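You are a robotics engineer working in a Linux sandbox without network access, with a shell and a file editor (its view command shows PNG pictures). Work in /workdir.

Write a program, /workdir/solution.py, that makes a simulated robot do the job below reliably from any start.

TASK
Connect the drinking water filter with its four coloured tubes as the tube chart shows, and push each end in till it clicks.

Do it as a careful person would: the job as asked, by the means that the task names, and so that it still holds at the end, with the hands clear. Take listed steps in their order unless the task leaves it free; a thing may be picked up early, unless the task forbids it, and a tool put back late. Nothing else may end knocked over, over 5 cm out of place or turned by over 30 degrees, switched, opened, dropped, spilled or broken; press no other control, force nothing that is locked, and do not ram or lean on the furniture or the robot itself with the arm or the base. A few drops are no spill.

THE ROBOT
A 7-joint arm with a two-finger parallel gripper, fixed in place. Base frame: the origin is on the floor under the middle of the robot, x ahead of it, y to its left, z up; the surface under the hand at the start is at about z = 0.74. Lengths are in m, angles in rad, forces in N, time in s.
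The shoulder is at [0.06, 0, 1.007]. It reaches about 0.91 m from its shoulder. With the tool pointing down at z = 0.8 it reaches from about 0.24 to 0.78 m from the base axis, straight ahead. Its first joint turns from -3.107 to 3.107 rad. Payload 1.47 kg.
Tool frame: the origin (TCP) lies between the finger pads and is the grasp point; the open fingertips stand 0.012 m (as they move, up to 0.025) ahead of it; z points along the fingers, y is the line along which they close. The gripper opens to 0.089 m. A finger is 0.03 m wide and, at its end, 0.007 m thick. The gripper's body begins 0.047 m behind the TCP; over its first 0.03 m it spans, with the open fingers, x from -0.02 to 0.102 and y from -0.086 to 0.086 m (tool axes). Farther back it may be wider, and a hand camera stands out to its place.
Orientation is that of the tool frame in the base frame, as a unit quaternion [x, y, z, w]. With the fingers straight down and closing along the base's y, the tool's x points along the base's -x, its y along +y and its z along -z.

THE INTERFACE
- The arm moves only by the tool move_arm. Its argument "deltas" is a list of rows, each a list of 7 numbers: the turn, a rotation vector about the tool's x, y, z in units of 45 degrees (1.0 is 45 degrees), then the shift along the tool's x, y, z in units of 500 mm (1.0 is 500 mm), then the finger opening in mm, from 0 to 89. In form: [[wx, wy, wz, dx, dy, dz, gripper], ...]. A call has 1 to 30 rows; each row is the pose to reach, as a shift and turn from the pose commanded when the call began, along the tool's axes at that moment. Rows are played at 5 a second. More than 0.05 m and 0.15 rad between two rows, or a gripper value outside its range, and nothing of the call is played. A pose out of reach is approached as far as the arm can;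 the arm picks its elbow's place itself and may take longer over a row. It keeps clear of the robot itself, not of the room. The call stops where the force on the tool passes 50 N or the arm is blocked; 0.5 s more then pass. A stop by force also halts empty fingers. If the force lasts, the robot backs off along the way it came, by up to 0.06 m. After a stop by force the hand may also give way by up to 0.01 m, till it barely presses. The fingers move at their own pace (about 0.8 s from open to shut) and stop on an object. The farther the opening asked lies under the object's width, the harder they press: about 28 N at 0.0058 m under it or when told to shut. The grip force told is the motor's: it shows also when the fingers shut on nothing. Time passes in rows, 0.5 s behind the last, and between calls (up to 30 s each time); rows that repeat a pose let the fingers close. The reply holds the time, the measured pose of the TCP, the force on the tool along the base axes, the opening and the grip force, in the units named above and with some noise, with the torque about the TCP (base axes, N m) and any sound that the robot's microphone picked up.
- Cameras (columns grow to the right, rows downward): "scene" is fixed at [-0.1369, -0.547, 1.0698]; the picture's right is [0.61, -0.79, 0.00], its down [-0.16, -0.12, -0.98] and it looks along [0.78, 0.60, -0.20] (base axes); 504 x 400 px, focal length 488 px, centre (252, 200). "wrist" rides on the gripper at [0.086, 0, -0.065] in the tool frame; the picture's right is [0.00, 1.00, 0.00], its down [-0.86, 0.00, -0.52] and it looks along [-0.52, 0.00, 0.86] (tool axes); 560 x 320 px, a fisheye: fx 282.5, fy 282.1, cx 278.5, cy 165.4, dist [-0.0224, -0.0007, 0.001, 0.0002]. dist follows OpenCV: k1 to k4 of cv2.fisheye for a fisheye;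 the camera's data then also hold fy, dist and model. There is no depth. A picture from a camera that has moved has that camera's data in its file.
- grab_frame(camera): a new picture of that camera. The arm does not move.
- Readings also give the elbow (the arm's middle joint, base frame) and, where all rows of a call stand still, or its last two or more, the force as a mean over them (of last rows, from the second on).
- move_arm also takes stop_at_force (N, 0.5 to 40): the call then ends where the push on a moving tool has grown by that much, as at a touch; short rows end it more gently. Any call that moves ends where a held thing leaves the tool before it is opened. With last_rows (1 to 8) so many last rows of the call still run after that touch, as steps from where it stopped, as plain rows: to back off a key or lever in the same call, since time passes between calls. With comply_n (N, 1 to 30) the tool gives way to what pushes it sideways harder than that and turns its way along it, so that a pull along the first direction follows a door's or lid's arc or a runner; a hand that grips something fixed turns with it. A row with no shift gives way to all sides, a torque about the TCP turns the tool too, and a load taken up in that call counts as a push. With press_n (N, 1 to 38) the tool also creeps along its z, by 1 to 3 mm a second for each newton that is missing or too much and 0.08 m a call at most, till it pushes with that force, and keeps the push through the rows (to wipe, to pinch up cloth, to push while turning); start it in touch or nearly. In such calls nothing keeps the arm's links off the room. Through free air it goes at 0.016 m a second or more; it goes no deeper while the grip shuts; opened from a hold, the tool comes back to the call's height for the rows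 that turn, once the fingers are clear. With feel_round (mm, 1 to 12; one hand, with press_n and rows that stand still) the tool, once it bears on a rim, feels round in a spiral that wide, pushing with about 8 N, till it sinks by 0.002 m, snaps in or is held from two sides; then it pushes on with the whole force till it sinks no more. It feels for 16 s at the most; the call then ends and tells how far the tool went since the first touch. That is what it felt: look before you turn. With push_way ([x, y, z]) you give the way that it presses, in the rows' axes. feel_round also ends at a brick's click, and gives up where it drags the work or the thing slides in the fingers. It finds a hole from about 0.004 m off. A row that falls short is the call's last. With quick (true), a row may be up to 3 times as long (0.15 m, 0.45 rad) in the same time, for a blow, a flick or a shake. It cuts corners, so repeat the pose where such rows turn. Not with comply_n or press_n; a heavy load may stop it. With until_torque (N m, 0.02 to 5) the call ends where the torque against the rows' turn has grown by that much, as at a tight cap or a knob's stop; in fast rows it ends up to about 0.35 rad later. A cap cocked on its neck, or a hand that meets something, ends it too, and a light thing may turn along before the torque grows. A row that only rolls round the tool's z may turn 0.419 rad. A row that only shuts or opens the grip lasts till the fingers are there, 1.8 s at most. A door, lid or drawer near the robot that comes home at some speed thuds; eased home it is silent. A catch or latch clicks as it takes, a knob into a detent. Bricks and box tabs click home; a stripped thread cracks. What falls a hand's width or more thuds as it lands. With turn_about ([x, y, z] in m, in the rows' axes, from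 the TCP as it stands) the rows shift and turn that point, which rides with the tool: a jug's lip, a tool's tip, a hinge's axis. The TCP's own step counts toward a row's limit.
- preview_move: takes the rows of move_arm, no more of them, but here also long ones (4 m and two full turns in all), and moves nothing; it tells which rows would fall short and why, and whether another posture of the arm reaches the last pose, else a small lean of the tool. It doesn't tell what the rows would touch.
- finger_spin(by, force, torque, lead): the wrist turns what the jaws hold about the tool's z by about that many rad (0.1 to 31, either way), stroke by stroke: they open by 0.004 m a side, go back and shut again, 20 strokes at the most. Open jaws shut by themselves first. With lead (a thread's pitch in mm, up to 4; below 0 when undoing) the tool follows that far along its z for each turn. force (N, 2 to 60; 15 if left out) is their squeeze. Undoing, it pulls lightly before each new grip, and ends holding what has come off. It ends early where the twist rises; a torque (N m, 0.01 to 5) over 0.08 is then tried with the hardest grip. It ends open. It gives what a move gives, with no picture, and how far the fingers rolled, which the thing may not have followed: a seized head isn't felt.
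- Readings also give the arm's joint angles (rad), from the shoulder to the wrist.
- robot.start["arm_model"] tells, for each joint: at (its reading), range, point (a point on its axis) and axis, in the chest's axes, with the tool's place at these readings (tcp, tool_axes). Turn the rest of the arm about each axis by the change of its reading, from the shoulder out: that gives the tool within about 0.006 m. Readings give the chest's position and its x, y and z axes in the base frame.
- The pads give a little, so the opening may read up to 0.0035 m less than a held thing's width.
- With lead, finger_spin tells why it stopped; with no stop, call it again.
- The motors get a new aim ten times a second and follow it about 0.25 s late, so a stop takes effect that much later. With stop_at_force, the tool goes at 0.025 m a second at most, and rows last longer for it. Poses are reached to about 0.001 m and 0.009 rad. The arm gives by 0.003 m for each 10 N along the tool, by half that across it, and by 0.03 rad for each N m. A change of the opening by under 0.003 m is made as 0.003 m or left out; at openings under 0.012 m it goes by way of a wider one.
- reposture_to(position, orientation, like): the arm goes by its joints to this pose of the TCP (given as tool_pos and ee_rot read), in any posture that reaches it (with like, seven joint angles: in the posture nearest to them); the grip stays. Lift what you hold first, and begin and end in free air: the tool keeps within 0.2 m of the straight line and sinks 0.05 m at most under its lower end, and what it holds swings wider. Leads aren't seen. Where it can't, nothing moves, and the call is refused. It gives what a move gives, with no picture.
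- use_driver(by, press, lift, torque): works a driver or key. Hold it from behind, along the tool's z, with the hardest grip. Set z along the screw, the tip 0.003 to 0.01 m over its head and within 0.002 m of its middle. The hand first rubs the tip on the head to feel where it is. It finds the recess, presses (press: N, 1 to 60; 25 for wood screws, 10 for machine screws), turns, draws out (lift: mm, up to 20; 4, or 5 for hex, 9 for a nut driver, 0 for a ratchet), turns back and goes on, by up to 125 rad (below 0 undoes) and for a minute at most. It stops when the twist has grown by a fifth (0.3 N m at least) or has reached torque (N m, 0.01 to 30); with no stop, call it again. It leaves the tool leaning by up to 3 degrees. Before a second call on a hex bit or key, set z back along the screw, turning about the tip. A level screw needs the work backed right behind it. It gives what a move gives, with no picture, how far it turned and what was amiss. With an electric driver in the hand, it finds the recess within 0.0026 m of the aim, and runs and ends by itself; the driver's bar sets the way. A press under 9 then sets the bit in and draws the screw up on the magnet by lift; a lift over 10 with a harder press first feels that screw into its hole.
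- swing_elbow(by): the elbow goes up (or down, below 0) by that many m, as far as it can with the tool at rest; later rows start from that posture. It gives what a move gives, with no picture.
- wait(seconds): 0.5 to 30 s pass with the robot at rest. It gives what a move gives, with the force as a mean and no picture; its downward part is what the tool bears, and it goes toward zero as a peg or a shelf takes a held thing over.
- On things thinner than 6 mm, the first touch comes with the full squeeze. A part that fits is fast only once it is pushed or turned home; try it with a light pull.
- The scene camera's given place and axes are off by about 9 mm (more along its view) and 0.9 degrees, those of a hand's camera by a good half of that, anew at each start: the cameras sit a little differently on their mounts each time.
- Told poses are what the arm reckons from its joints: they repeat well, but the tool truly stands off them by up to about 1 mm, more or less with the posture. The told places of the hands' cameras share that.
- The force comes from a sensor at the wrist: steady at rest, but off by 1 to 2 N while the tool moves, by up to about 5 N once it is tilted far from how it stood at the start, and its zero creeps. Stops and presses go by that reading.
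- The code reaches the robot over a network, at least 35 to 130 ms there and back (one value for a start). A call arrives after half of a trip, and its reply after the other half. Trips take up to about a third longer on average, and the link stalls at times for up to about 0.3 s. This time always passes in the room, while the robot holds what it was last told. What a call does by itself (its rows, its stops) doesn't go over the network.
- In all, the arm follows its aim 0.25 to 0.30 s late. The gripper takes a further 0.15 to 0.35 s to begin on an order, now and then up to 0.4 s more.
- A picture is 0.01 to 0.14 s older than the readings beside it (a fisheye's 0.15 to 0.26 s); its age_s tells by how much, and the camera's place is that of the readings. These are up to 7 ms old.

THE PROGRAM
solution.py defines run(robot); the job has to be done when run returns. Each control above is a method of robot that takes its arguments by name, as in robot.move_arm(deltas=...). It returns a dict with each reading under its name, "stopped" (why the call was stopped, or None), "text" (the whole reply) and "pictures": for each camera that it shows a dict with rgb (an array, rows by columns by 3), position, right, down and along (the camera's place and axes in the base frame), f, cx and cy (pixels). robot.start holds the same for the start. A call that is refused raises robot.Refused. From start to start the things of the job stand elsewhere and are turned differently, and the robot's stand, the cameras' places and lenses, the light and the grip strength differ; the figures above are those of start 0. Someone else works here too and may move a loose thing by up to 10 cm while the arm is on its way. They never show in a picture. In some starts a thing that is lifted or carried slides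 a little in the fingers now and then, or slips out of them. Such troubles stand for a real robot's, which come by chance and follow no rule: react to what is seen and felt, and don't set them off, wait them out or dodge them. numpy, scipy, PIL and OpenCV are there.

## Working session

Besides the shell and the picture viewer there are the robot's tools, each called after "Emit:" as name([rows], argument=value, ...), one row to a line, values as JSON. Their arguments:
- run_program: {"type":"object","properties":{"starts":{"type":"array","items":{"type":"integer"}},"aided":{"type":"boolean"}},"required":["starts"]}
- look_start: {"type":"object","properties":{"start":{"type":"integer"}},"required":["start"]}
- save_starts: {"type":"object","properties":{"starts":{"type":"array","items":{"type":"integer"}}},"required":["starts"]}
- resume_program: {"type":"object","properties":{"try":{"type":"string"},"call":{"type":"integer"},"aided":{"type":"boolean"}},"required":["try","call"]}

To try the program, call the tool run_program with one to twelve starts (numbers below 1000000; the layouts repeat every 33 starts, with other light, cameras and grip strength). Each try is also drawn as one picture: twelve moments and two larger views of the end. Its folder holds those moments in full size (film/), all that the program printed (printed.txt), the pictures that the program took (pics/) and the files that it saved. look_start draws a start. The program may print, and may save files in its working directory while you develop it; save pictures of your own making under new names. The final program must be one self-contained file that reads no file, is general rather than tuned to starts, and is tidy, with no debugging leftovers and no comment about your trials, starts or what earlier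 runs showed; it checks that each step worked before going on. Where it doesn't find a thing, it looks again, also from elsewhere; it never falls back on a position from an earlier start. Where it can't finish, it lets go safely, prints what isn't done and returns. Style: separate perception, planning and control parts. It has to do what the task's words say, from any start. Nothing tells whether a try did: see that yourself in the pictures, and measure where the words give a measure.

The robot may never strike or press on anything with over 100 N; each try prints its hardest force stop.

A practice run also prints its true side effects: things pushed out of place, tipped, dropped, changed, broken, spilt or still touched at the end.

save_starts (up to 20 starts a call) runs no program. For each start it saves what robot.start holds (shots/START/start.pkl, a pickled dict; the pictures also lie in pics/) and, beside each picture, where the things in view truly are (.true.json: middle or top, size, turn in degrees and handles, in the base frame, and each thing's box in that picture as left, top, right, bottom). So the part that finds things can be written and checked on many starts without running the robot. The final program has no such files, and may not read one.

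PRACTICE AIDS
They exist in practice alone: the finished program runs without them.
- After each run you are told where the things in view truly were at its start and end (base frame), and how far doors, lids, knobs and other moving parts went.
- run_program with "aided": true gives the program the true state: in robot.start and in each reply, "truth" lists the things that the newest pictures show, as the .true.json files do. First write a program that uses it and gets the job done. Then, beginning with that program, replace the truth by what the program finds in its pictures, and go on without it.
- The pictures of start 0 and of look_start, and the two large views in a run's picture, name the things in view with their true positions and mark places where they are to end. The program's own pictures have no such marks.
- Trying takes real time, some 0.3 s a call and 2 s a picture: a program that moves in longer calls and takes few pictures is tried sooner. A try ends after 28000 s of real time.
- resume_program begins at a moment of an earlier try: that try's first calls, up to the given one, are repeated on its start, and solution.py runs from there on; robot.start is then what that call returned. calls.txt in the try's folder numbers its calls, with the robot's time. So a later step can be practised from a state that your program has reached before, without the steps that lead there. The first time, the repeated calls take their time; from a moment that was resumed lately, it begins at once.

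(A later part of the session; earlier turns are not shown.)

```bash
cd /workdir && cat src/e_ends.py src/g_geom.py
```

```text
class End:
    """A tube end: the front of its sleeve, and the way its stem points."""

    def __init__(self, shoulder, axis):
        self.shoulder, self.axis, self.match, self.views = np.array(shoulder, float), unit(axis), 0.0, []
        self.middle = self.shoulder - self.axis * SLEEVE_LENGTH / 2

    def moved(self, motion):
        """The same end after a rigid motion, given as a function of points."""
        return End(motion(self.shoulder), motion(self.shoulder + self.axis) - motion(self.shoulder))


def draw_end(end, place, rays, blur, spread=0.0):
    """For rays from a place: how much they show an end's colour, and whether they pass near its outline."""
    offset = place - end.shoulder
    cos = rays @ end.axis
    sin = np.sqrt(np.maximum(1 - cos * cos, 1e-4))
    aside = np.abs(rays @ np.cross(end.axis, offset)) / sin
    along = (offset @ end.axis - (rays @ offset) * cos) / (sin * sin)

    def inside(front, back, radius):
        bulge = np.sqrt(np.maximum(radius ** 2 - aside ** 2, 0)) * np.abs(cos)
        return np.minimum(radius - aside, np.minimum(front - along, along - back) * sin + bulge)

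    colour = np.zeros(len(rays))
    for front, back, radius, coloured in END_PARTS[::-1 if (end.middle - place) @ end.axis < 0 else 1]:
        edge = spread if coloured else -spread
        colour += (coloured - colour) * np.clip(0.5 + (inside(front, back, radius) + edge) / blur, 0, 1)
    return colour, inside(0.006, -0.045, SLEEVE_RADIUS + 0.004) > 0


def patch_of(view, end, colour):
    """Rays and colour of the unhidden pixels round an end, and their spacing there."""
    pixel = np.linalg.norm(end.middle - view.place) / view.focal[0]
    stride, reach = max(1, int(0.0009 / pixel)), int(0.04 / pixel)
    uv = np.mgrid[-reach:reach + 1:stride, -reach:reach + 1:stride].reshape(2, -1).T + view.project(end.middle).astype(int)
    uv = uv[view.shows(uv)]
    rays = view.ray(uv)
    near = draw_end(end, view.place, rays, pixel)[1]
    return view.place, rays[near], view.share(colour)[uv[near, 1], uv[near, 0]], 2.2 * pixel


def overlap(end, patch):
    """From 0 to 1: how well an end explains the colour round it."""
    place, rays, seen, blur = patch
    drawn = draw_end(end, place, rays, blur)[0]
    return np.minimum(drawn, seen).sum() / (np.maximum(drawn, seen).sum() + 5)


def fit_end(views, guess, colour, level=None):
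    """The end that best explains the views; with a level, one that lies flat with its axis at that height."""
    end = guess
    for widen in (3.0, 1.5, 1.0):
        patches = [patch_of(view, end, colour) for view in views]
        across = np.linalg.svd(end.axis[None])[2][1:]
        start = end

        def moved(x):
            axis = unit(start.axis + x[3:5] @ across / 0.02)
            return End(start.middle + x[:3] + axis * SLEEVE_LENGTH / 2, axis)

        def misfit(x):
            trial = moved(x)
            terms = [draw_end(trial, place, rays, blur * widen, x[5])[0] - seen for place, rays, seen, blur in patches]
            flat = [] if level is None else [(trial.middle[2] - level) / 0.0001, trial.axis[2] / 0.005]
            return np.concatenate(terms + [flat, x / 0.01, [x[5] / 0.001]])

        end = moved(least_squares(misfit, np.zeros(6), jac=lambda x: slopes(misfit, x), x_scale=0.001,
                                  max_nfev=12, ftol=1e-3).x)
    end.match, end.views = float(np.mean([overlap(end, patch_of(view, end, colour)) for view in views])), views
    return end


def lies_flat(end, level):
    return abs(end.axis[2]) < 0.1 and abs(end.middle[2] - level) < 0.003


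def slopes(function, x, step=5e-5):
    here = function(x)
    return np.column_stack([(function(x + shift) - here) / step for shift in np.eye(len(x)) * step])


def sleeve_likeness(view, colour, points):
    """From 0 to 1: whether the colour is as thick as a sleeve where the points are seen; nan where hidden."""
    radius = (view.values(view.thickness(colour), points) + 0.5) * np.linalg.norm(points - view.place, axis=1) / view.focal[0]
    return np.clip(np.minimum(radius - 0.004, 0.017 - radius) / 0.003, 0, 1)


def thick_spots(view, colour):
    """Pixels where a colour is locally at its thickest."""
    thickness = view.thickness(colour)
    peaks = (thickness >= 2.5) & (thickness >= cv2.dilate(thickness, np.ones((5, 5))))
    return np.argwhere(peaks)[:, ::-1]


def best_apart(points, scores, gap, count):
    """The best of some points that lie a gap apart."""
    chosen = []
    while len(chosen) < count and len(points):
        chosen.append(points[scores.argmax()])
        far = np.linalg.norm(points - chosen[-1], axis=1) > gap
        points, scores = points[far], scores[far]
    return chosen


def likely_axes(views, colour, spot, axes):
    """The ways a stem may point from a spot: colour runs on behind it as a tube, and stops ahead."""
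    offsets = np.array([-0.042, -0.036, -0.03, -0.025, -0.008, 0.008, 0.021, 0.027])
    weights = np.array([0.5, 1.0, 1.0, 1.0, 1.0, 1.0, -0.7, -0.7])
    points = spot + axes[:, None] * offsets[:, None]
    score = sum(view.sample(points, cv2.GaussianBlur(view.share(colour), (0, 0), 2.0)) @ weights for view in views)
    return best_apart(axes, score, 0.4, 3)


def parallax(views, point):
    """The widest angle between the lines of sight to a point."""
    sights = unit([view.place - point for view in views]).reshape(-1, 3)
    return np.arccos(np.min(sights @ sights.T, initial=1.0))


def find_ends(views, colour, allowed):
    """The ends of a colour that two or more views show, the best first."""
    depths = np.geomspace(0.08, 0.55, 260)
    points = np.concatenate([(view.place + view.ray(thick_spots(view, colour))[:, None] * depths[:, None]).reshape(-1, 3)
                             for view in views])
    points = points[allowed(points)]
    likeness = np.sort([np.nan_to_num(sleeve_likeness(view, colour, points)) for view in views], axis=0)
    agreed = likeness[-2] > 0.4
    axes = unit([v for v in itertools.product(range(-8, 9), repeat=3) if np.abs(v).max() == 8])
    ends = []
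    for spot in best_apart(points[agreed], likeness.sum(0)[agreed], 0.016, 5):
        seeing = [view for view in views if sleeve_likeness(view, colour, spot[None])[0] > 0.4]
        if parallax(seeing, spot) > 0.3:
            ends += [refined(fit_end(seeing, End(spot + axis * SLEEVE_LENGTH / 2, axis), colour), colour)
                     for axis in likely_axes(seeing, colour, spot, axes)]
    distinct = []
    for end in sorted(ends, key=lambda end: -end.match - 0.06 * len(end.views)):
        own = [view for view in end.views if not any(in_line(view, end, other) for other in distinct)]
        if end.match > MIN_MATCH and len(own) >= 2:
            distinct.append(end)
    return distinct


def in_line(view, end, other):
    return np.linalg.norm(np.cross(unit(other.middle - view.place), end.middle - view.place)) < 0.012


def refined(end, colour):
    """An end fitted again without the view that shows it worst, if that is partly blocked and can be spared."""
    matches = [overlap(end, patch_of(view, end, colour)) for view in end.views]
    rest = [view for view, match in zip(end.views, matches) if match > min(matches)]
    return fit_end(rest, end, colour) if min(matches) < MIN_MATCH and parallax(rest, end.middle) > 0.3 else end


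def likely_places(views, colour, room, allowed):
    """Places worth a closer look: where an end may rest on the table or the filter."""
    points = []
    for view in views:
        rays, depths = view.ray(thick_spots(view, colour)), 0.08
        for _ in range(12):
            depths = np.minimum(depths + room.solid(view.place + rays * np.reshape(depths, (-1, 1))) - LYING_HEIGHT, 2.0)
        points.append(view.place + rays * depths[:, None])
    points = np.concatenate(points)
    points = points[allowed(points) & (points[:, 2] < room.filter.pose[2] + 0.02)]
    score = np.nansum([sleeve_likeness(view, colour, points) - 0.45 for view in views], axis=0)
    spots = np.array(best_apart(points[score > 0.2], score[score > 0.2], 0.016, 5)).reshape(-1, 3)
    places = []
    while len(spots):
        pair = np.flatnonzero(np.linalg.norm(spots - spots[0], axis=1) < 0.08)
        places.append(spots[pair[:2]].mean(0))
        spots = np.delete(spots, pair, axis=0)
    return places


def lying_tube(views, colour, level, allowed):
    """Points on a level that have a colour in at least two views."""
    points = np.concatenate([view.on_level(np.argwhere(view.thickness(colour) > 0)[::3, ::-1], level) for view in views])
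    points = np.unique(np.round(points[allowed(points)] / 0.003), axis=0) * 0.003
    votes = sum(np.nan_to_num(view.values(view.share(colour), points)) > 0.5 for view in views)
    return points[votes >= 2]


def tube_map(view, colour):
    """Where a view shows a tube's colour; nan on broad patches of it, which hide a tube."""
    broad = cv2.morphologyEx((view.thickness(colour) > 0).astype(np.uint8), cv2.MORPH_OPEN, np.ones((25, 25)))
    return np.where(cv2.dilate(broad, np.ones((9, 9))), np.nan, cv2.dilate(view.share(colour), np.ones((3, 3))))


def trace_tube(views, colour, top, allowed):
    """The middle lines of what has a tube's colour in all views that show it, round a port."""
    points = top + np.mgrid[-0.21:0.21:0.003, -0.21:0.21:0.003, -0.072:0.21:0.003].reshape(3, -1).T
    votes = np.zeros(len(points))
    for view in views:
        seen = view.values(tube_map(view, colour), points)
        possible = ~(seen < 0.5)
        points, votes = points[possible], (votes + (seen >= 0.5))[possible]
    points = points[(votes >= 2) & allowed(points)]
    middles = np.reshape([points[near].mean(0) for near in cKDTree(points).query_ball_point(points, 0.007)], (-1, 3))
    return np.unique(np.round(middles / 0.003), axis=0) * 0.003


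def joined(points, ends):
    """Those of some points that hang together with the backs of some ends."""
    points = np.concatenate([[end.shoulder - 0.04 * end.axis for end in ends], points])
    cells, cell_of = np.unique(np.round(points / 0.01), axis=0, return_inverse=True)
    tree = cKDTree(cells)
    labels = connected_components(tree.sparse_distance_matrix(tree, 3.1, output_type="coo_matrix"))[1][cell_of.ravel()]
    return points[np.isin(labels, labels[:len(ends)])][len(ends):]


def thinned(course, views, colour):
    """A traced tube without the points that more views speak against, unless that leaves a gap."""
    against = sum(view.values(cv2.dilate(tube_map(view, colour), np.ones((3, 3))), course) < 0.5 for view in views)
    least = [against[near].min() for near in cKDTree(course).query_ball_point(course, 0.022)]
    return course[against <= least]


def straight_pieces(points):
    """Straight pieces of a tube, each as a sleeve in its place would be."""
    pieces = []
    for centre in best_apart(points, np.zeros(len(points)), 0.015, 40):
        near = points[np.linalg.norm(points - centre, axis=1) < 0.02]
        if len(near) > 10:
            spreads, axes = np.linalg.eigh(np.cov(near.T))
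            if spreads[1] < 0.0032 ** 2 and spreads[2] > 0.009 ** 2:
                pieces += [End(near.mean(0) + axis * SLEEVE_LENGTH / 2, axis) for axis in (axes[:, 2], -axes[:, 2])]
    return pieces


def distances_along(course, origin):
    """How far each point of a traced tube is from its end near `origin`, measured along the tube."""
    gaps = cdist(course, course)
    return dijkstra(np.where(gaps < 0.012, gaps, 3 * gaps), indices=np.linalg.norm(course - origin, axis=1).argmin())


def hanging_side(view, tube, end, pose):
    """On which side of the hand a held tube hangs: 1 for the tool's +y, -1, or 0 if it is unclear.

    How thick the colour looks tells how far off it is, be it a tube or a sleeve.
    """
    thickness = view.thickness(tube.colour)
    middles = np.argwhere((thickness >= 2.5) & (thickness > cv2.dilate(thickness, np.ones((3, 3))) - 0.6))[:, ::-1]
    middles = middles[view.shows(middles)]
    lengths = np.zeros(2)
    for radius in (TUBE_RADIUS, SLEEVE_RADIUS):
        sizes = radius / (thickness[middles[:, 1], middles[:, 0]] + 0.5)
        points = view.place + view.ray(middles) * view.focal[0] * sizes[:, None] - end.shoulder
        aside, ahead, up = points @ pose.frame[:, 1], points @ heading(pose.angles[0]), points[:, 2]
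        near = (np.abs(aside) < 0.11) & (ahead > -0.13) & (ahead < 0.05) & (up > -tube.drop - 0.08) & (up < 0.04)
        lengths += [sizes[near & (side * aside > 0.015)].sum() for side in (1, -1)]
    print(" areas", np.round(lengths * 1e3))  #DBG
    return int(np.sign(lengths[0] - lengths[1])) if lengths.max() > 1.6 * lengths.min() + 0.008 else 0


def plug_height(view, colour, top):
    """How far a sleeve stands over a port's top, infinite where none is seen."""
    heights = np.arange(-0.003, STEM_LENGTH, 0.0005)
    patch = patch_of(view, End(top + UP * 0.003, -UP), colour)
    matches = [overlap(End(top + UP * height, -UP), patch) for height in heights]
    print("  plug", colour, round(max(matches), 2), round(heights[np.argmax(matches)] * 1000, 1))  #DBG
    return heights[np.argmax(matches)] if max(matches) > 0.45 else np.inf


def standing_height(views, colour, top):
    """A plug's height over its port from several views: infinite if the port is empty, None if they do not tell."""
    plug = End(top + UP * 0.002, -UP)
    seeing = [view for view in views if overlap(plug, patch_of(view, plug, colour)) > 0.3]
    if parallax(seeing, top) > 0.3:
        plug = refined(fit_end(seeing, plug, colour), colour)
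        print("   stand", len(plug.views), round(plug.match, 2), ((plug.shoulder - top) * 1000).round(1))  #DBG
        return plug.middle[2] - SLEEVE_LENGTH / 2 - top[2] if plug.match > 0.75 else None
    return np.inf if not seeing and any(find_ring(view, top, 0.004) is not None for view in views) else None

class Pose:
    """A place of the TCP with the hand's azimuth (not wrapped, as the wrist has stops), pitch and roll."""

    def __init__(self, position, angles):
        self.position, self.angles = np.array(position, float), np.array([*angles, 0.0][:3], float)
        self.frame = hand_frame(*self.angles)

    @staticmethod
    def holding(point, target, angles):
        """The pose that puts a point of the tool frame on a target."""
        pose = Pose(target, angles)
        pose.position -= pose.frame @ point
        return pose

    def at(self, points):
        return self.position + np.asarray(points) @ self.frame.T

    def shifted(self, shift):
        return Pose(self.position + shift, self.angles)

    def turned(self, vector, about):
        angles = hand_angles(turn(vector) @ self.frame)
        angles[0] = self.angles[0] + wrap(angles[0] - self.angles[0])
        return Pose(about + turn(vector) @ (self.position - about), angles)

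    def backed(self, distance):
        return self.shifted(-distance * self.frame[:, 2])

    def levelled(self, most):
        return Pose(self.position, [self.angles[0], *np.clip(self.angles[1:], -most, most)])

    def distance(self, other):
        return np.linalg.norm(self.position - other.position) + 0.1 * np.linalg.norm(self.angles - other.angles)

    def towards(self, goal, step=0.04, turn_step=0.12):
        """Evenly spaced poses on the way to a goal."""
        shift, swing = goal.position - self.position, goal.angles - self.angles
        count = int(max(1, np.ceil(np.linalg.norm(shift) / step), np.ceil(np.abs(swing).sum() / turn_step)))
        return [Pose(self.position + shift * k / count, self.angles + swing * k / count) for k in range(1, count + 1)]

    def bearing(self):
        return azimuth_of(self.position - SHOULDER)

    def stretch(self):
        """How far the wrist is from the shoulder."""
        back = SHOULDER - self.at([0.0, 0.0, -0.247])
        along = back @ self.frame[:, 2]
        return np.hypot(along, np.sqrt(max(back @ back - along ** 2, 0)) - 0.076)

    def strain(self):
        """0 for a pose that is easily reached, up to 1 at the arm's limits, infinite beyond."""
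        stretch, twist = self.stretch(), abs(self.angles[0] - self.bearing())
        if not STRETCH[0] <= stretch <= STRETCH[1] or twist > MAX_TWIST + 0.02:
            return np.inf
        return max(0.0, (stretch - 0.58) / 0.05, (0.24 - stretch) / 0.08, (twist - 2.6) / 0.5)

    def unwound(self, near=None):
        """The same pose with its azimuth within the wrist's stops, on the side of the azimuth `near`."""
        near = self.bearing() if near is None else near
        azimuth = np.clip(near + wrap(self.angles[0] - near), self.bearing() - MAX_TWIST, self.bearing() + MAX_TWIST)
        return Pose(self.position, [azimuth, *self.angles[1:]])

    def in_reach(self):
        """The nearest pose towards or away from the shoulder that the arm reaches."""
        pose = self
        for _ in range(6):
            excess = pose.stretch() - np.clip(pose.stretch(), *STRETCH)
            if excess:
                pose = pose.shifted(-1.1 * excess * heading(pose.bearing()))
        return pose


def viewpoint(target, distance, azimuth, tilt):
    """The pose from which the hand camera sees a target above the fingers, looking `tilt` off the vertical."""
    sight = CAMERA_PITCH - 0.14
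    return Pose.holding(CAMERA_AT + distance * np.array([-np.sin(sight), 0.0, np.cos(sight)]), target, [azimuth, sight - tilt])


class Hold:
    """How an end sits in the fingers: its shoulder and axis in the tool frame."""

    def __init__(self, shoulder, lean):
        self.shoulder, self.lean = np.array(shoulder, float), lean
        self.axis = np.array([np.sin(lean), 0.0, np.cos(lean)])
        self.back = np.array([np.cos(lean), 0.0, -np.sin(lean)])

    @staticmethod
    def planned(lean, depth):
        """The fingers' corners reach `depth` past the axis and stay clear of the port when the end is home."""
        hold = Hold([-0.015, 0.0, 0.025], lean)
        hold.shoulder += depth * hold.back + (min((depth + 0.0066) * np.tan(lean), 0.03 * np.sin(lean)) + 0.003) * hold.axis
        return hold

    @staticmethod
    def centred(lean, depth):
        """The middle of the sleeve lies at the middle of the fingertips, whose corners reach `depth` past it."""
        hold = Hold([0.0, 0.0, 0.025], lean)
        hold.shoulder += (depth - 0.015 * abs(np.cos(lean))) * hold.back + SLEEVE_LENGTH / 2 * hold.axis
        return hold

    @staticmethod
    def pressing(lean):
        """The "shoulder" is the place of the fingertips that bears on a sleeve's back."""
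        return Hold([0.011, 0.0, 0.025], max(lean, 0.5))

    @staticmethod
    def taken(pose, end):
        """The hold after the fingers have centred an end at this pose."""
        middle, axis = (end.middle - pose.position) @ pose.frame * [1, 0, 1], unit(end.axis @ pose.frame * [1, 0, 1])
        return Hold(middle + axis * SLEEVE_LENGTH / 2, np.arctan2(axis[0], axis[2]))

    def on(self, end, side, near=None):
        """The pose that holds an end so, with the hand towards `side` of it."""
        back = unit(side - end.axis * (side @ end.axis))
        frame = (np.outer(end.axis, self.axis) + np.outer(back, self.back)
                 + np.outer(np.cross(end.axis, back), np.cross(self.axis, self.back)))
        angles = Pose(end.shoulder - frame @ self.shoulder, hand_angles(frame)).unwound(near).angles
        return Pose.holding(self.shoulder - self.axis * SLEEVE_LENGTH / 2, end.middle, angles)

    def upright(self, shoulder, azimuth):
        """The pose that holds the end stem down."""
        return Pose.holding(self.shoulder, shoulder, [azimuth, -self.lean])

    def end(self, pose):
        return End(pose.at(self.shoulder), pose.frame @ self.axis)



def holds(kind, leans, depths):
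    """Holds with their costs, from the costs of leans (in degrees) and of depths."""
    return [(kind(np.radians(lean), depth), leans[lean] + depths[depth]) for lean in leans for depth in depths]


EASY_HOLD = Hold.planned(0.65, 0.011)
FIRST_HOLDS = holds(Hold.planned, {32: 0.3, 39: 0.0, 45: 0.2, 53: 1.2}, {0.0064: 0.4, 0.011: 0.0})
SECOND_HOLDS = holds(Hold.planned, {25: 0.8, 32: 0.0, 39: 0.1, 45: 0.4, 52: 1.2, 60: 2.0, 68: 2.8}, {0.0064: 0.9, 0.012: 0.0})
MOVING_HOLDS = holds(Hold.centred, {45: 0.6, 65: 0.0, 85: 0.0, 105: 0.3}, {0.0052: 0.4, 0.011: 0.0})
LEG_HOLDS = holds(Hold.centred, {45: 0.0, 62: 0.0, 90: 0.0}, {0.014: 0.0, 0.008: 0.6, 0.0035: 1.5})
PIECE_HOLDS = holds(Hold.centred, {70: 0.5, 90: 0.0}, {0.0052: 0.0})
```

```bash
cd /workdir && cat src/h_room.py src/k_arm.py
```

```text
def arch(first, second, length):
    """Points along a tube of this length that runs between two ends."""
    a, b = (end.shoulder - 0.033 * end.axis for end in (first, second))
    t = np.linspace(0, 1, 40)[:, None]
    for reach in np.arange(0.02, 0.3, 0.01):
        points = (1 - t) ** 3 * a + 3 * (1 - t) * t * ((1 - t) * (a - reach * first.axis) + t * (b - reach * second.axis)) + t ** 3 * b
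        if np.linalg.norm(np.diff(points, axis=0), axis=1).sum() > length:
            break
    return points


def hanging_tube(tube, plug, end):
    """Points that cover where a half-connected tube is likely to be: two legs up to a bend that leans outwards."""
    out, t = heading(azimuth_of(end.middle - plug.middle)), np.linspace(0, 1, 24)[:, None]
    bends = [plug.shoulder + tube.reach * (out + lean * np.cross(UP, out)) + tube.rise * (1 - abs(lean)) * UP for lean in (-0.2, 0, 0.2)]
    legs = [(leg.shoulder - 0.033 * leg.axis, -0.18 * tube.length * leg.axis) for leg in (plug, end)]
    return np.concatenate([(1 - t * t) * foot + 2 * t * (1 - t) * way + t * t * bend for foot, way in legs for bend in bends])


Hanging = namedtuple("Hanging", "end course")


class Room:
    """What the hand has to keep off: solid things, and the tubes, which give way."""

    def __init__(self, filter_, ends=(), tubes=(), arches=()):
        self.filter, self.ends, self.tube_points, self.arches = filter_, list(ends), list(tubes), list(arches)
        self.sleeves = np.array([end.shoulder - d * end.axis for end in ends for d in (0.003, 0.013, 0.023)]).reshape(-1, 3)
        self.tubes = cKDTree(np.concatenate([np.zeros((1, 3)), *tubes]))

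    def adding(self, ends=(), tubes=()):
        return Room(self.filter, self.ends + list(ends), self.tube_points + list(tubes), self.arches)

    def floor(self, point):
        """The height of the board or the table under a point."""
        x, y, _ = np.abs(self.filter.to_local(point))
        return self.filter.table_z + (BOARD_HEIGHT if x < 0.112 and y < 0.215 else 0.0)

    def solid(self, points):
        """Distance from the table, the filter, the sleeves and the chart."""
        x, y, z = np.moveaxis(self.filter.to_local(points), -1, 0)
        row, mirrored, side = x - np.clip(np.rint(x / 0.072), -1, 1) * 0.072, x * np.sign(y) + 0.072, np.abs(y)

        def outside(*gaps):
            return np.sqrt(sum(np.maximum(gap, 0) ** 2 for gap in gaps))

        parts = [z, outside(np.abs(x) - 0.112, side - 0.215, z - BOARD_HEIGHT),
                 outside(np.hypot(row, z - 0.045) - 0.027, side - 0.108),
                 outside(np.hypot(row, side - 0.125) - 0.0105, z - PORT_HEIGHT),
                 outside(np.hypot(mirrored, side - 0.185) - 0.0105, z - PORT_HEIGHT),
                 outside(np.abs(mirrored) - 0.014, np.abs(side - 0.192) - 0.021, z - 0.042),
                 outside(0.94 * (0.135 - x) + 0.34 * z, side - 0.3, z - 0.28)]
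        parts += [np.linalg.norm(points - sleeve, axis=-1) - 0.009 for sleeve in self.sleeves]
        return np.min(parts, axis=0)

    def soft(self, points):
        """Distance from the tubes; a finished arch counts as thicker the higher it is, as it may lean to a side."""
        distances = [self.tubes.query(points, distance_upper_bound=0.1)[0]]
        for course in self.arches:
            gaps = cdist(points.reshape(-1, 3), course) - ARCH_SWAY * (course[:, 2] - course[0, 2])
            distances.append(gaps.min(1).reshape(points.shape[:-1]))
        return np.min(distances, axis=0) - TUBE_RADIUS

    def gaps(self, poses):
        """For each pose and each ball of the hand: the gap to the solid things, and to the tubes."""
        balls = hand_balls(OPENING)
        centres = np.array([pose.at(balls[:, :3]) for pose in poses])
        return self.solid(centres) - balls[:, 3], self.soft(centres) - balls[:, 3]

    def tightness(self, poses, pad_gap=0.002):
        """For each pose: 0 with room all round the hand, more where it is tight, infinite where it collides."""
        solid, soft = self.gaps(poses)
        pads, rest = solid[:, :PADS].min(1), solid[:, PADS:].min(1)
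        cost = (2 * np.clip(1 - rest / 0.015, 0, 1) ** 2 + np.clip(1 - soft.min(1) / 0.012, 0, 3.5) ** 2
                + 4 * np.clip(-soft[:, :PADS].min(1) / 0.002, 0, 1))
        return np.where((pads < pad_gap) | (rest < 0.003), np.inf, cost + 0.7 * np.clip(1 - (pads - pad_gap) / 0.006, 0, 1))



class Scene:
    """What is known of the filter and the tubes."""

    def __init__(self, filter_):
        self.filter, self.plugged, self.proud = filter_, set(), set()
        self.places = {tube: [] for tube in TUBES}
        self.lying = {tube: np.zeros((0, 3)) for tube in TUBES}
        self.hanging = {}

    def plugs(self, tube):
        return [End(self.filter.port(port), -UP) for port in tube.ports if port in self.plugged]

    def record(self, port, height):
        """Keep how high a sleeve stands in a port: home, proud of it, or not there at all."""
        self.plugged = self.plugged | {port} if np.isfinite(height) else self.plugged - {port}
        self.proud = self.proud | {port} if HOME_HEIGHT < height < np.inf else self.proud - {port}

    def move_filter(self, filter_):
        def motion(points):
            return filter_.to_base(self.filter.to_local(points))

        self.hanging = {tube: Hanging(end.moved(motion), motion(course)) for tube, (end, course) in self.hanging.items()}
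        self.filter = filter_

    def move_hanging(self, tube, angle, shift=0.0):
        """Keep that a half-connected tube has been turned about its plug, and its free end shifted."""
        (plug,), (end, course) = self.plugs(tube), self.hanging[tube]

        def motion(points):
            nearness = np.clip(1 - np.linalg.norm(points - end.middle, axis=-1, keepdims=True) / 0.2, 0, 1)
            return plug.shoulder + (points - plug.shoulder) @ turn(UP * angle).T + nearness * shift

        self.hanging[tube] = Hanging(End(motion(end.shoulder), turn(UP * angle) @ end.axis), motion(course))

    def crowding(self, tube, top):
        """For each of AZIMUTHS: how much a plugged tube leads towards a hand at its port."""
        return 3 * np.maximum(np.cos(AZIMUTHS - azimuth_of(self.course(tube).mean(0) - top)), 0)

    def course(self, tube):
        """Points along a tube."""
        plugs = self.plugs(tube)
        if len(plugs) == 2:
            return arch(*plugs, tube.length)
        return self.hanging[tube].course if plugs else self.lying[tube]

    def room(self, without=None):
        tubes = [tube for tube in TUBES if tube is not without]
        ends = [plug for tube in TUBES for plug in self.plugs(tube)]
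        ends += [self.hanging[tube].end for tube in tubes if len(self.plugs(tube)) == 1]
        return Room(self.filter, ends, [self.course(tube) for tube in tubes if len(self.plugs(tube)) < 2],
                    [self.course(tube) for tube in tubes if len(self.plugs(tube)) == 2])

    def free(self, points):
        """Whether a loose end or tube can be at these points."""
        x, y, z = points.T
        inside = (x > 0.15) & (x < 0.95) & (np.abs(y) < 0.6) & (z > self.filter.table_z) & (z < 1.03)
        plugs = [End(self.filter.port(port) + UP * height, -UP) for port in self.plugged for height in (0.0, 0.008)]
        inside[inside] = Room(self.filter, plugs).solid(points[inside]) > 0.003
        return inside

    def note(self, views):
        """Keep what some views show of the tubes that lie on the table."""
        for tube in TUBES:
            if not self.plugs(tube):
                old = self.lying[tube]
                unseen = np.isnan([view.values(view.clear, old) for view in views]).sum(0) > len(views) - 2
                seen = lying_tube(views, tube.colour, self.filter.table_z + 0.005, self.free)
                self.lying[tube] = np.concatenate([old[unseen], seen])

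class Trouble(Exception):
    """A step did not work out."""


class Arm:
    """Moves the hand through poses and keeps the newest readings."""

    def __init__(self, robot):
        self.robot, self.clicks = robot, 0
        self.opening = min(robot.start["gripper_width"], 0.089)
        if robot.start["grip_force"] > 10: self.opening = 0.0  #DBG
        self._read(robot.start, azimuth_of(robot.start["tool_pos"] - SHOULDER) - robot.start["joint angles"][6])
        self.aim = self.pose

    def _read(self, reply, azimuth):
        self.reply = reply
        self.clicks += any(line.startswith("heard") and ("snap" in line or "click" in line) for line in reply["text"].splitlines())
        self.width = reply["gripper_width"]
        self.wrench = np.array([reply["contact_force"], reply["ft_torque"]], float)
        self.pose = Pose(reply["tool_pos"], hand_angles(Rotation.from_quat(reply["ee_rot"]).as_matrix()))
        self.pose.angles[0] = azimuth + wrap(self.pose.angles[0] - azimuth)

    def _rows(self, poses):
        return [[*map(float, Rotation.from_matrix(self.aim.frame.T @ pose.frame).as_rotvec() / (np.pi / 4)),
                 *map(float, (pose.position - self.aim.position) @ self.aim.frame / 0.5), self.opening * 1000]
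                for pose in poses]

    def play(self, poses, **options):
        """Run through poses; False if the arm stopped or fell short."""
        poses = [pose for a, b in zip([self.aim] + poses, poses) for pose in a.towards(b, 0.048, 0.145)]
        for first in range(0, len(poses), 30):
            part = poses[first:first + 30]
            self._read(self.robot.move_arm(deltas=self._rows(part), **options), part[len(part) // 2].angles[0])
            dbg_move(self, part[-1])  #DBG
            if self.reply["stopped"] or "out of reach" in self.reply["text"] or "press_n" in options:
                self.aim = self.pose
                return False
            self.aim = part[-1]
        return True

    def go(self, goal, rest=0, step=0.04, **options):
        return self.play(self.aim.towards(goal, step) + [goal] * rest, **options)

    def reached(self, poses):
        """The number of the pose that the hand is nearest to."""
        return int(np.argmin([pose.distance(self.pose) for pose in poses]))

    def feel(self, poses, force=4):
        """Run slowly through poses; False where something resists twice, as a single stop may be the sensor's drift."""
        stuck = None
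        while not self.play(poses, stop_at_force=force):
            if not self.reply["stopped"] or stuck and stuck.distance(self.pose) < 0.02:
                return False
            stuck, poses = self.pose, poses[self.reached(poses):]
        return True

    def follow(self, route, room):
        """Run along a route, feeling the way near tubes and just after; go back where something resists."""
        route = [self.aim] + route + route[-1:] * 2
        near = room.gaps(route)[1].min(1) < 0.012
        for careful, part in itertools.groupby(range(1, len(route)), lambda i: near[max(i - 3, 0):i + 1].any()):
            poses = [route[i] for i in part]
            if not (self.feel(poses) if careful else self.play(poses)):
                if self.reply["stopped"]:
                    print("   RESISTS")  #DBG
                    self.play(route[:max(self.reached(route), 1)][::-1])
                return False
        return True

    def settled_wrench(self):
        """The force and the torque at rest, as a mean of a few readings."""
        readings = [self.robot.wait(seconds=0.5) for _ in range(3)]
        return np.mean([[reading["contact_force"], reading["ft_torque"]] for reading in readings], axis=0)

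    def grip(self, opening):
        self.opening = opening
        self.play([self.aim] * 4)

    def drifted(self):
        """Whether the elbow or the wrist has wandered off the upright posture, as they do over many moves."""
        joints = self.reply["joint angles"]
        return abs(joints[2]) > 0.9 or abs(joints[4]) > 1.7 or abs(joints[6] + self.aim.angles[0] - self.aim.bearing()) > 1.7

    def rise(self, room):
        """Take the hand up into free air; where a tube holds it, slip out sideways first."""
        if self.follow(plan_route(self.aim, station_over(self.aim), room), room) or self.pose.position[2] > STATION_Z - 0.06:
            return
        start = self.aim
        for way in (0.0, -1.0, -1j, 1j, 1.0):
            aside = start.shifted(0.07 * abs(way) * heading(start.angles[0] + np.angle(way))).in_reach()
            route = [start] + through(start, aside, aside.shifted(UP * (STATION_Z - aside.position[2])).in_reach())
            solid = room.gaps(route)[0].min(1)
            if solid.min() >= min(solid[0], 0.005):
                if self.feel(route) or self.pose.position[2] > STATION_Z - 0.06:
                    return
                print("   HELD", way)  #DBG
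                self.play(route[:max(self.reached(route), 1)][::-1])
        raise Trouble("the hand is caught")

    def straighten(self, pose, room):
        """Rise into free air and go to a pose there, arriving with the elbow up."""
        self.rise(room)
        like = [pose.bearing(), 0.0, 0.0, 1.8, 0.0, 1.3, pose.bearing() - pose.angles[0]]
        try:
            reply = self.robot.reposture_to(position=pose.position.tolist(), like=[float(angle) for angle in like],
                                            orientation=Rotation.from_matrix(pose.frame).as_quat().tolist())
        except self.robot.Refused as refusal:
            print("The arm keeps its posture:", refusal)
            return
        self._read(reply, pose.angles[0])
        print("   reposture")  #DBG
        dbg_move(self, pose)  #DBG
        self.aim = self.pose if reply["stopped"] else pose

    def travel(self, goal, room):
        """Take the empty hand to a goal and let it settle there; False if it did not get there."""
        if not self.drifted() and self.follow(plan_route(self.aim, goal, room), room) and not self.drifted():
            return True
        self.straighten(station_over(goal), room)
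        return self.follow(plan_route(self.aim, goal, room), room)
```

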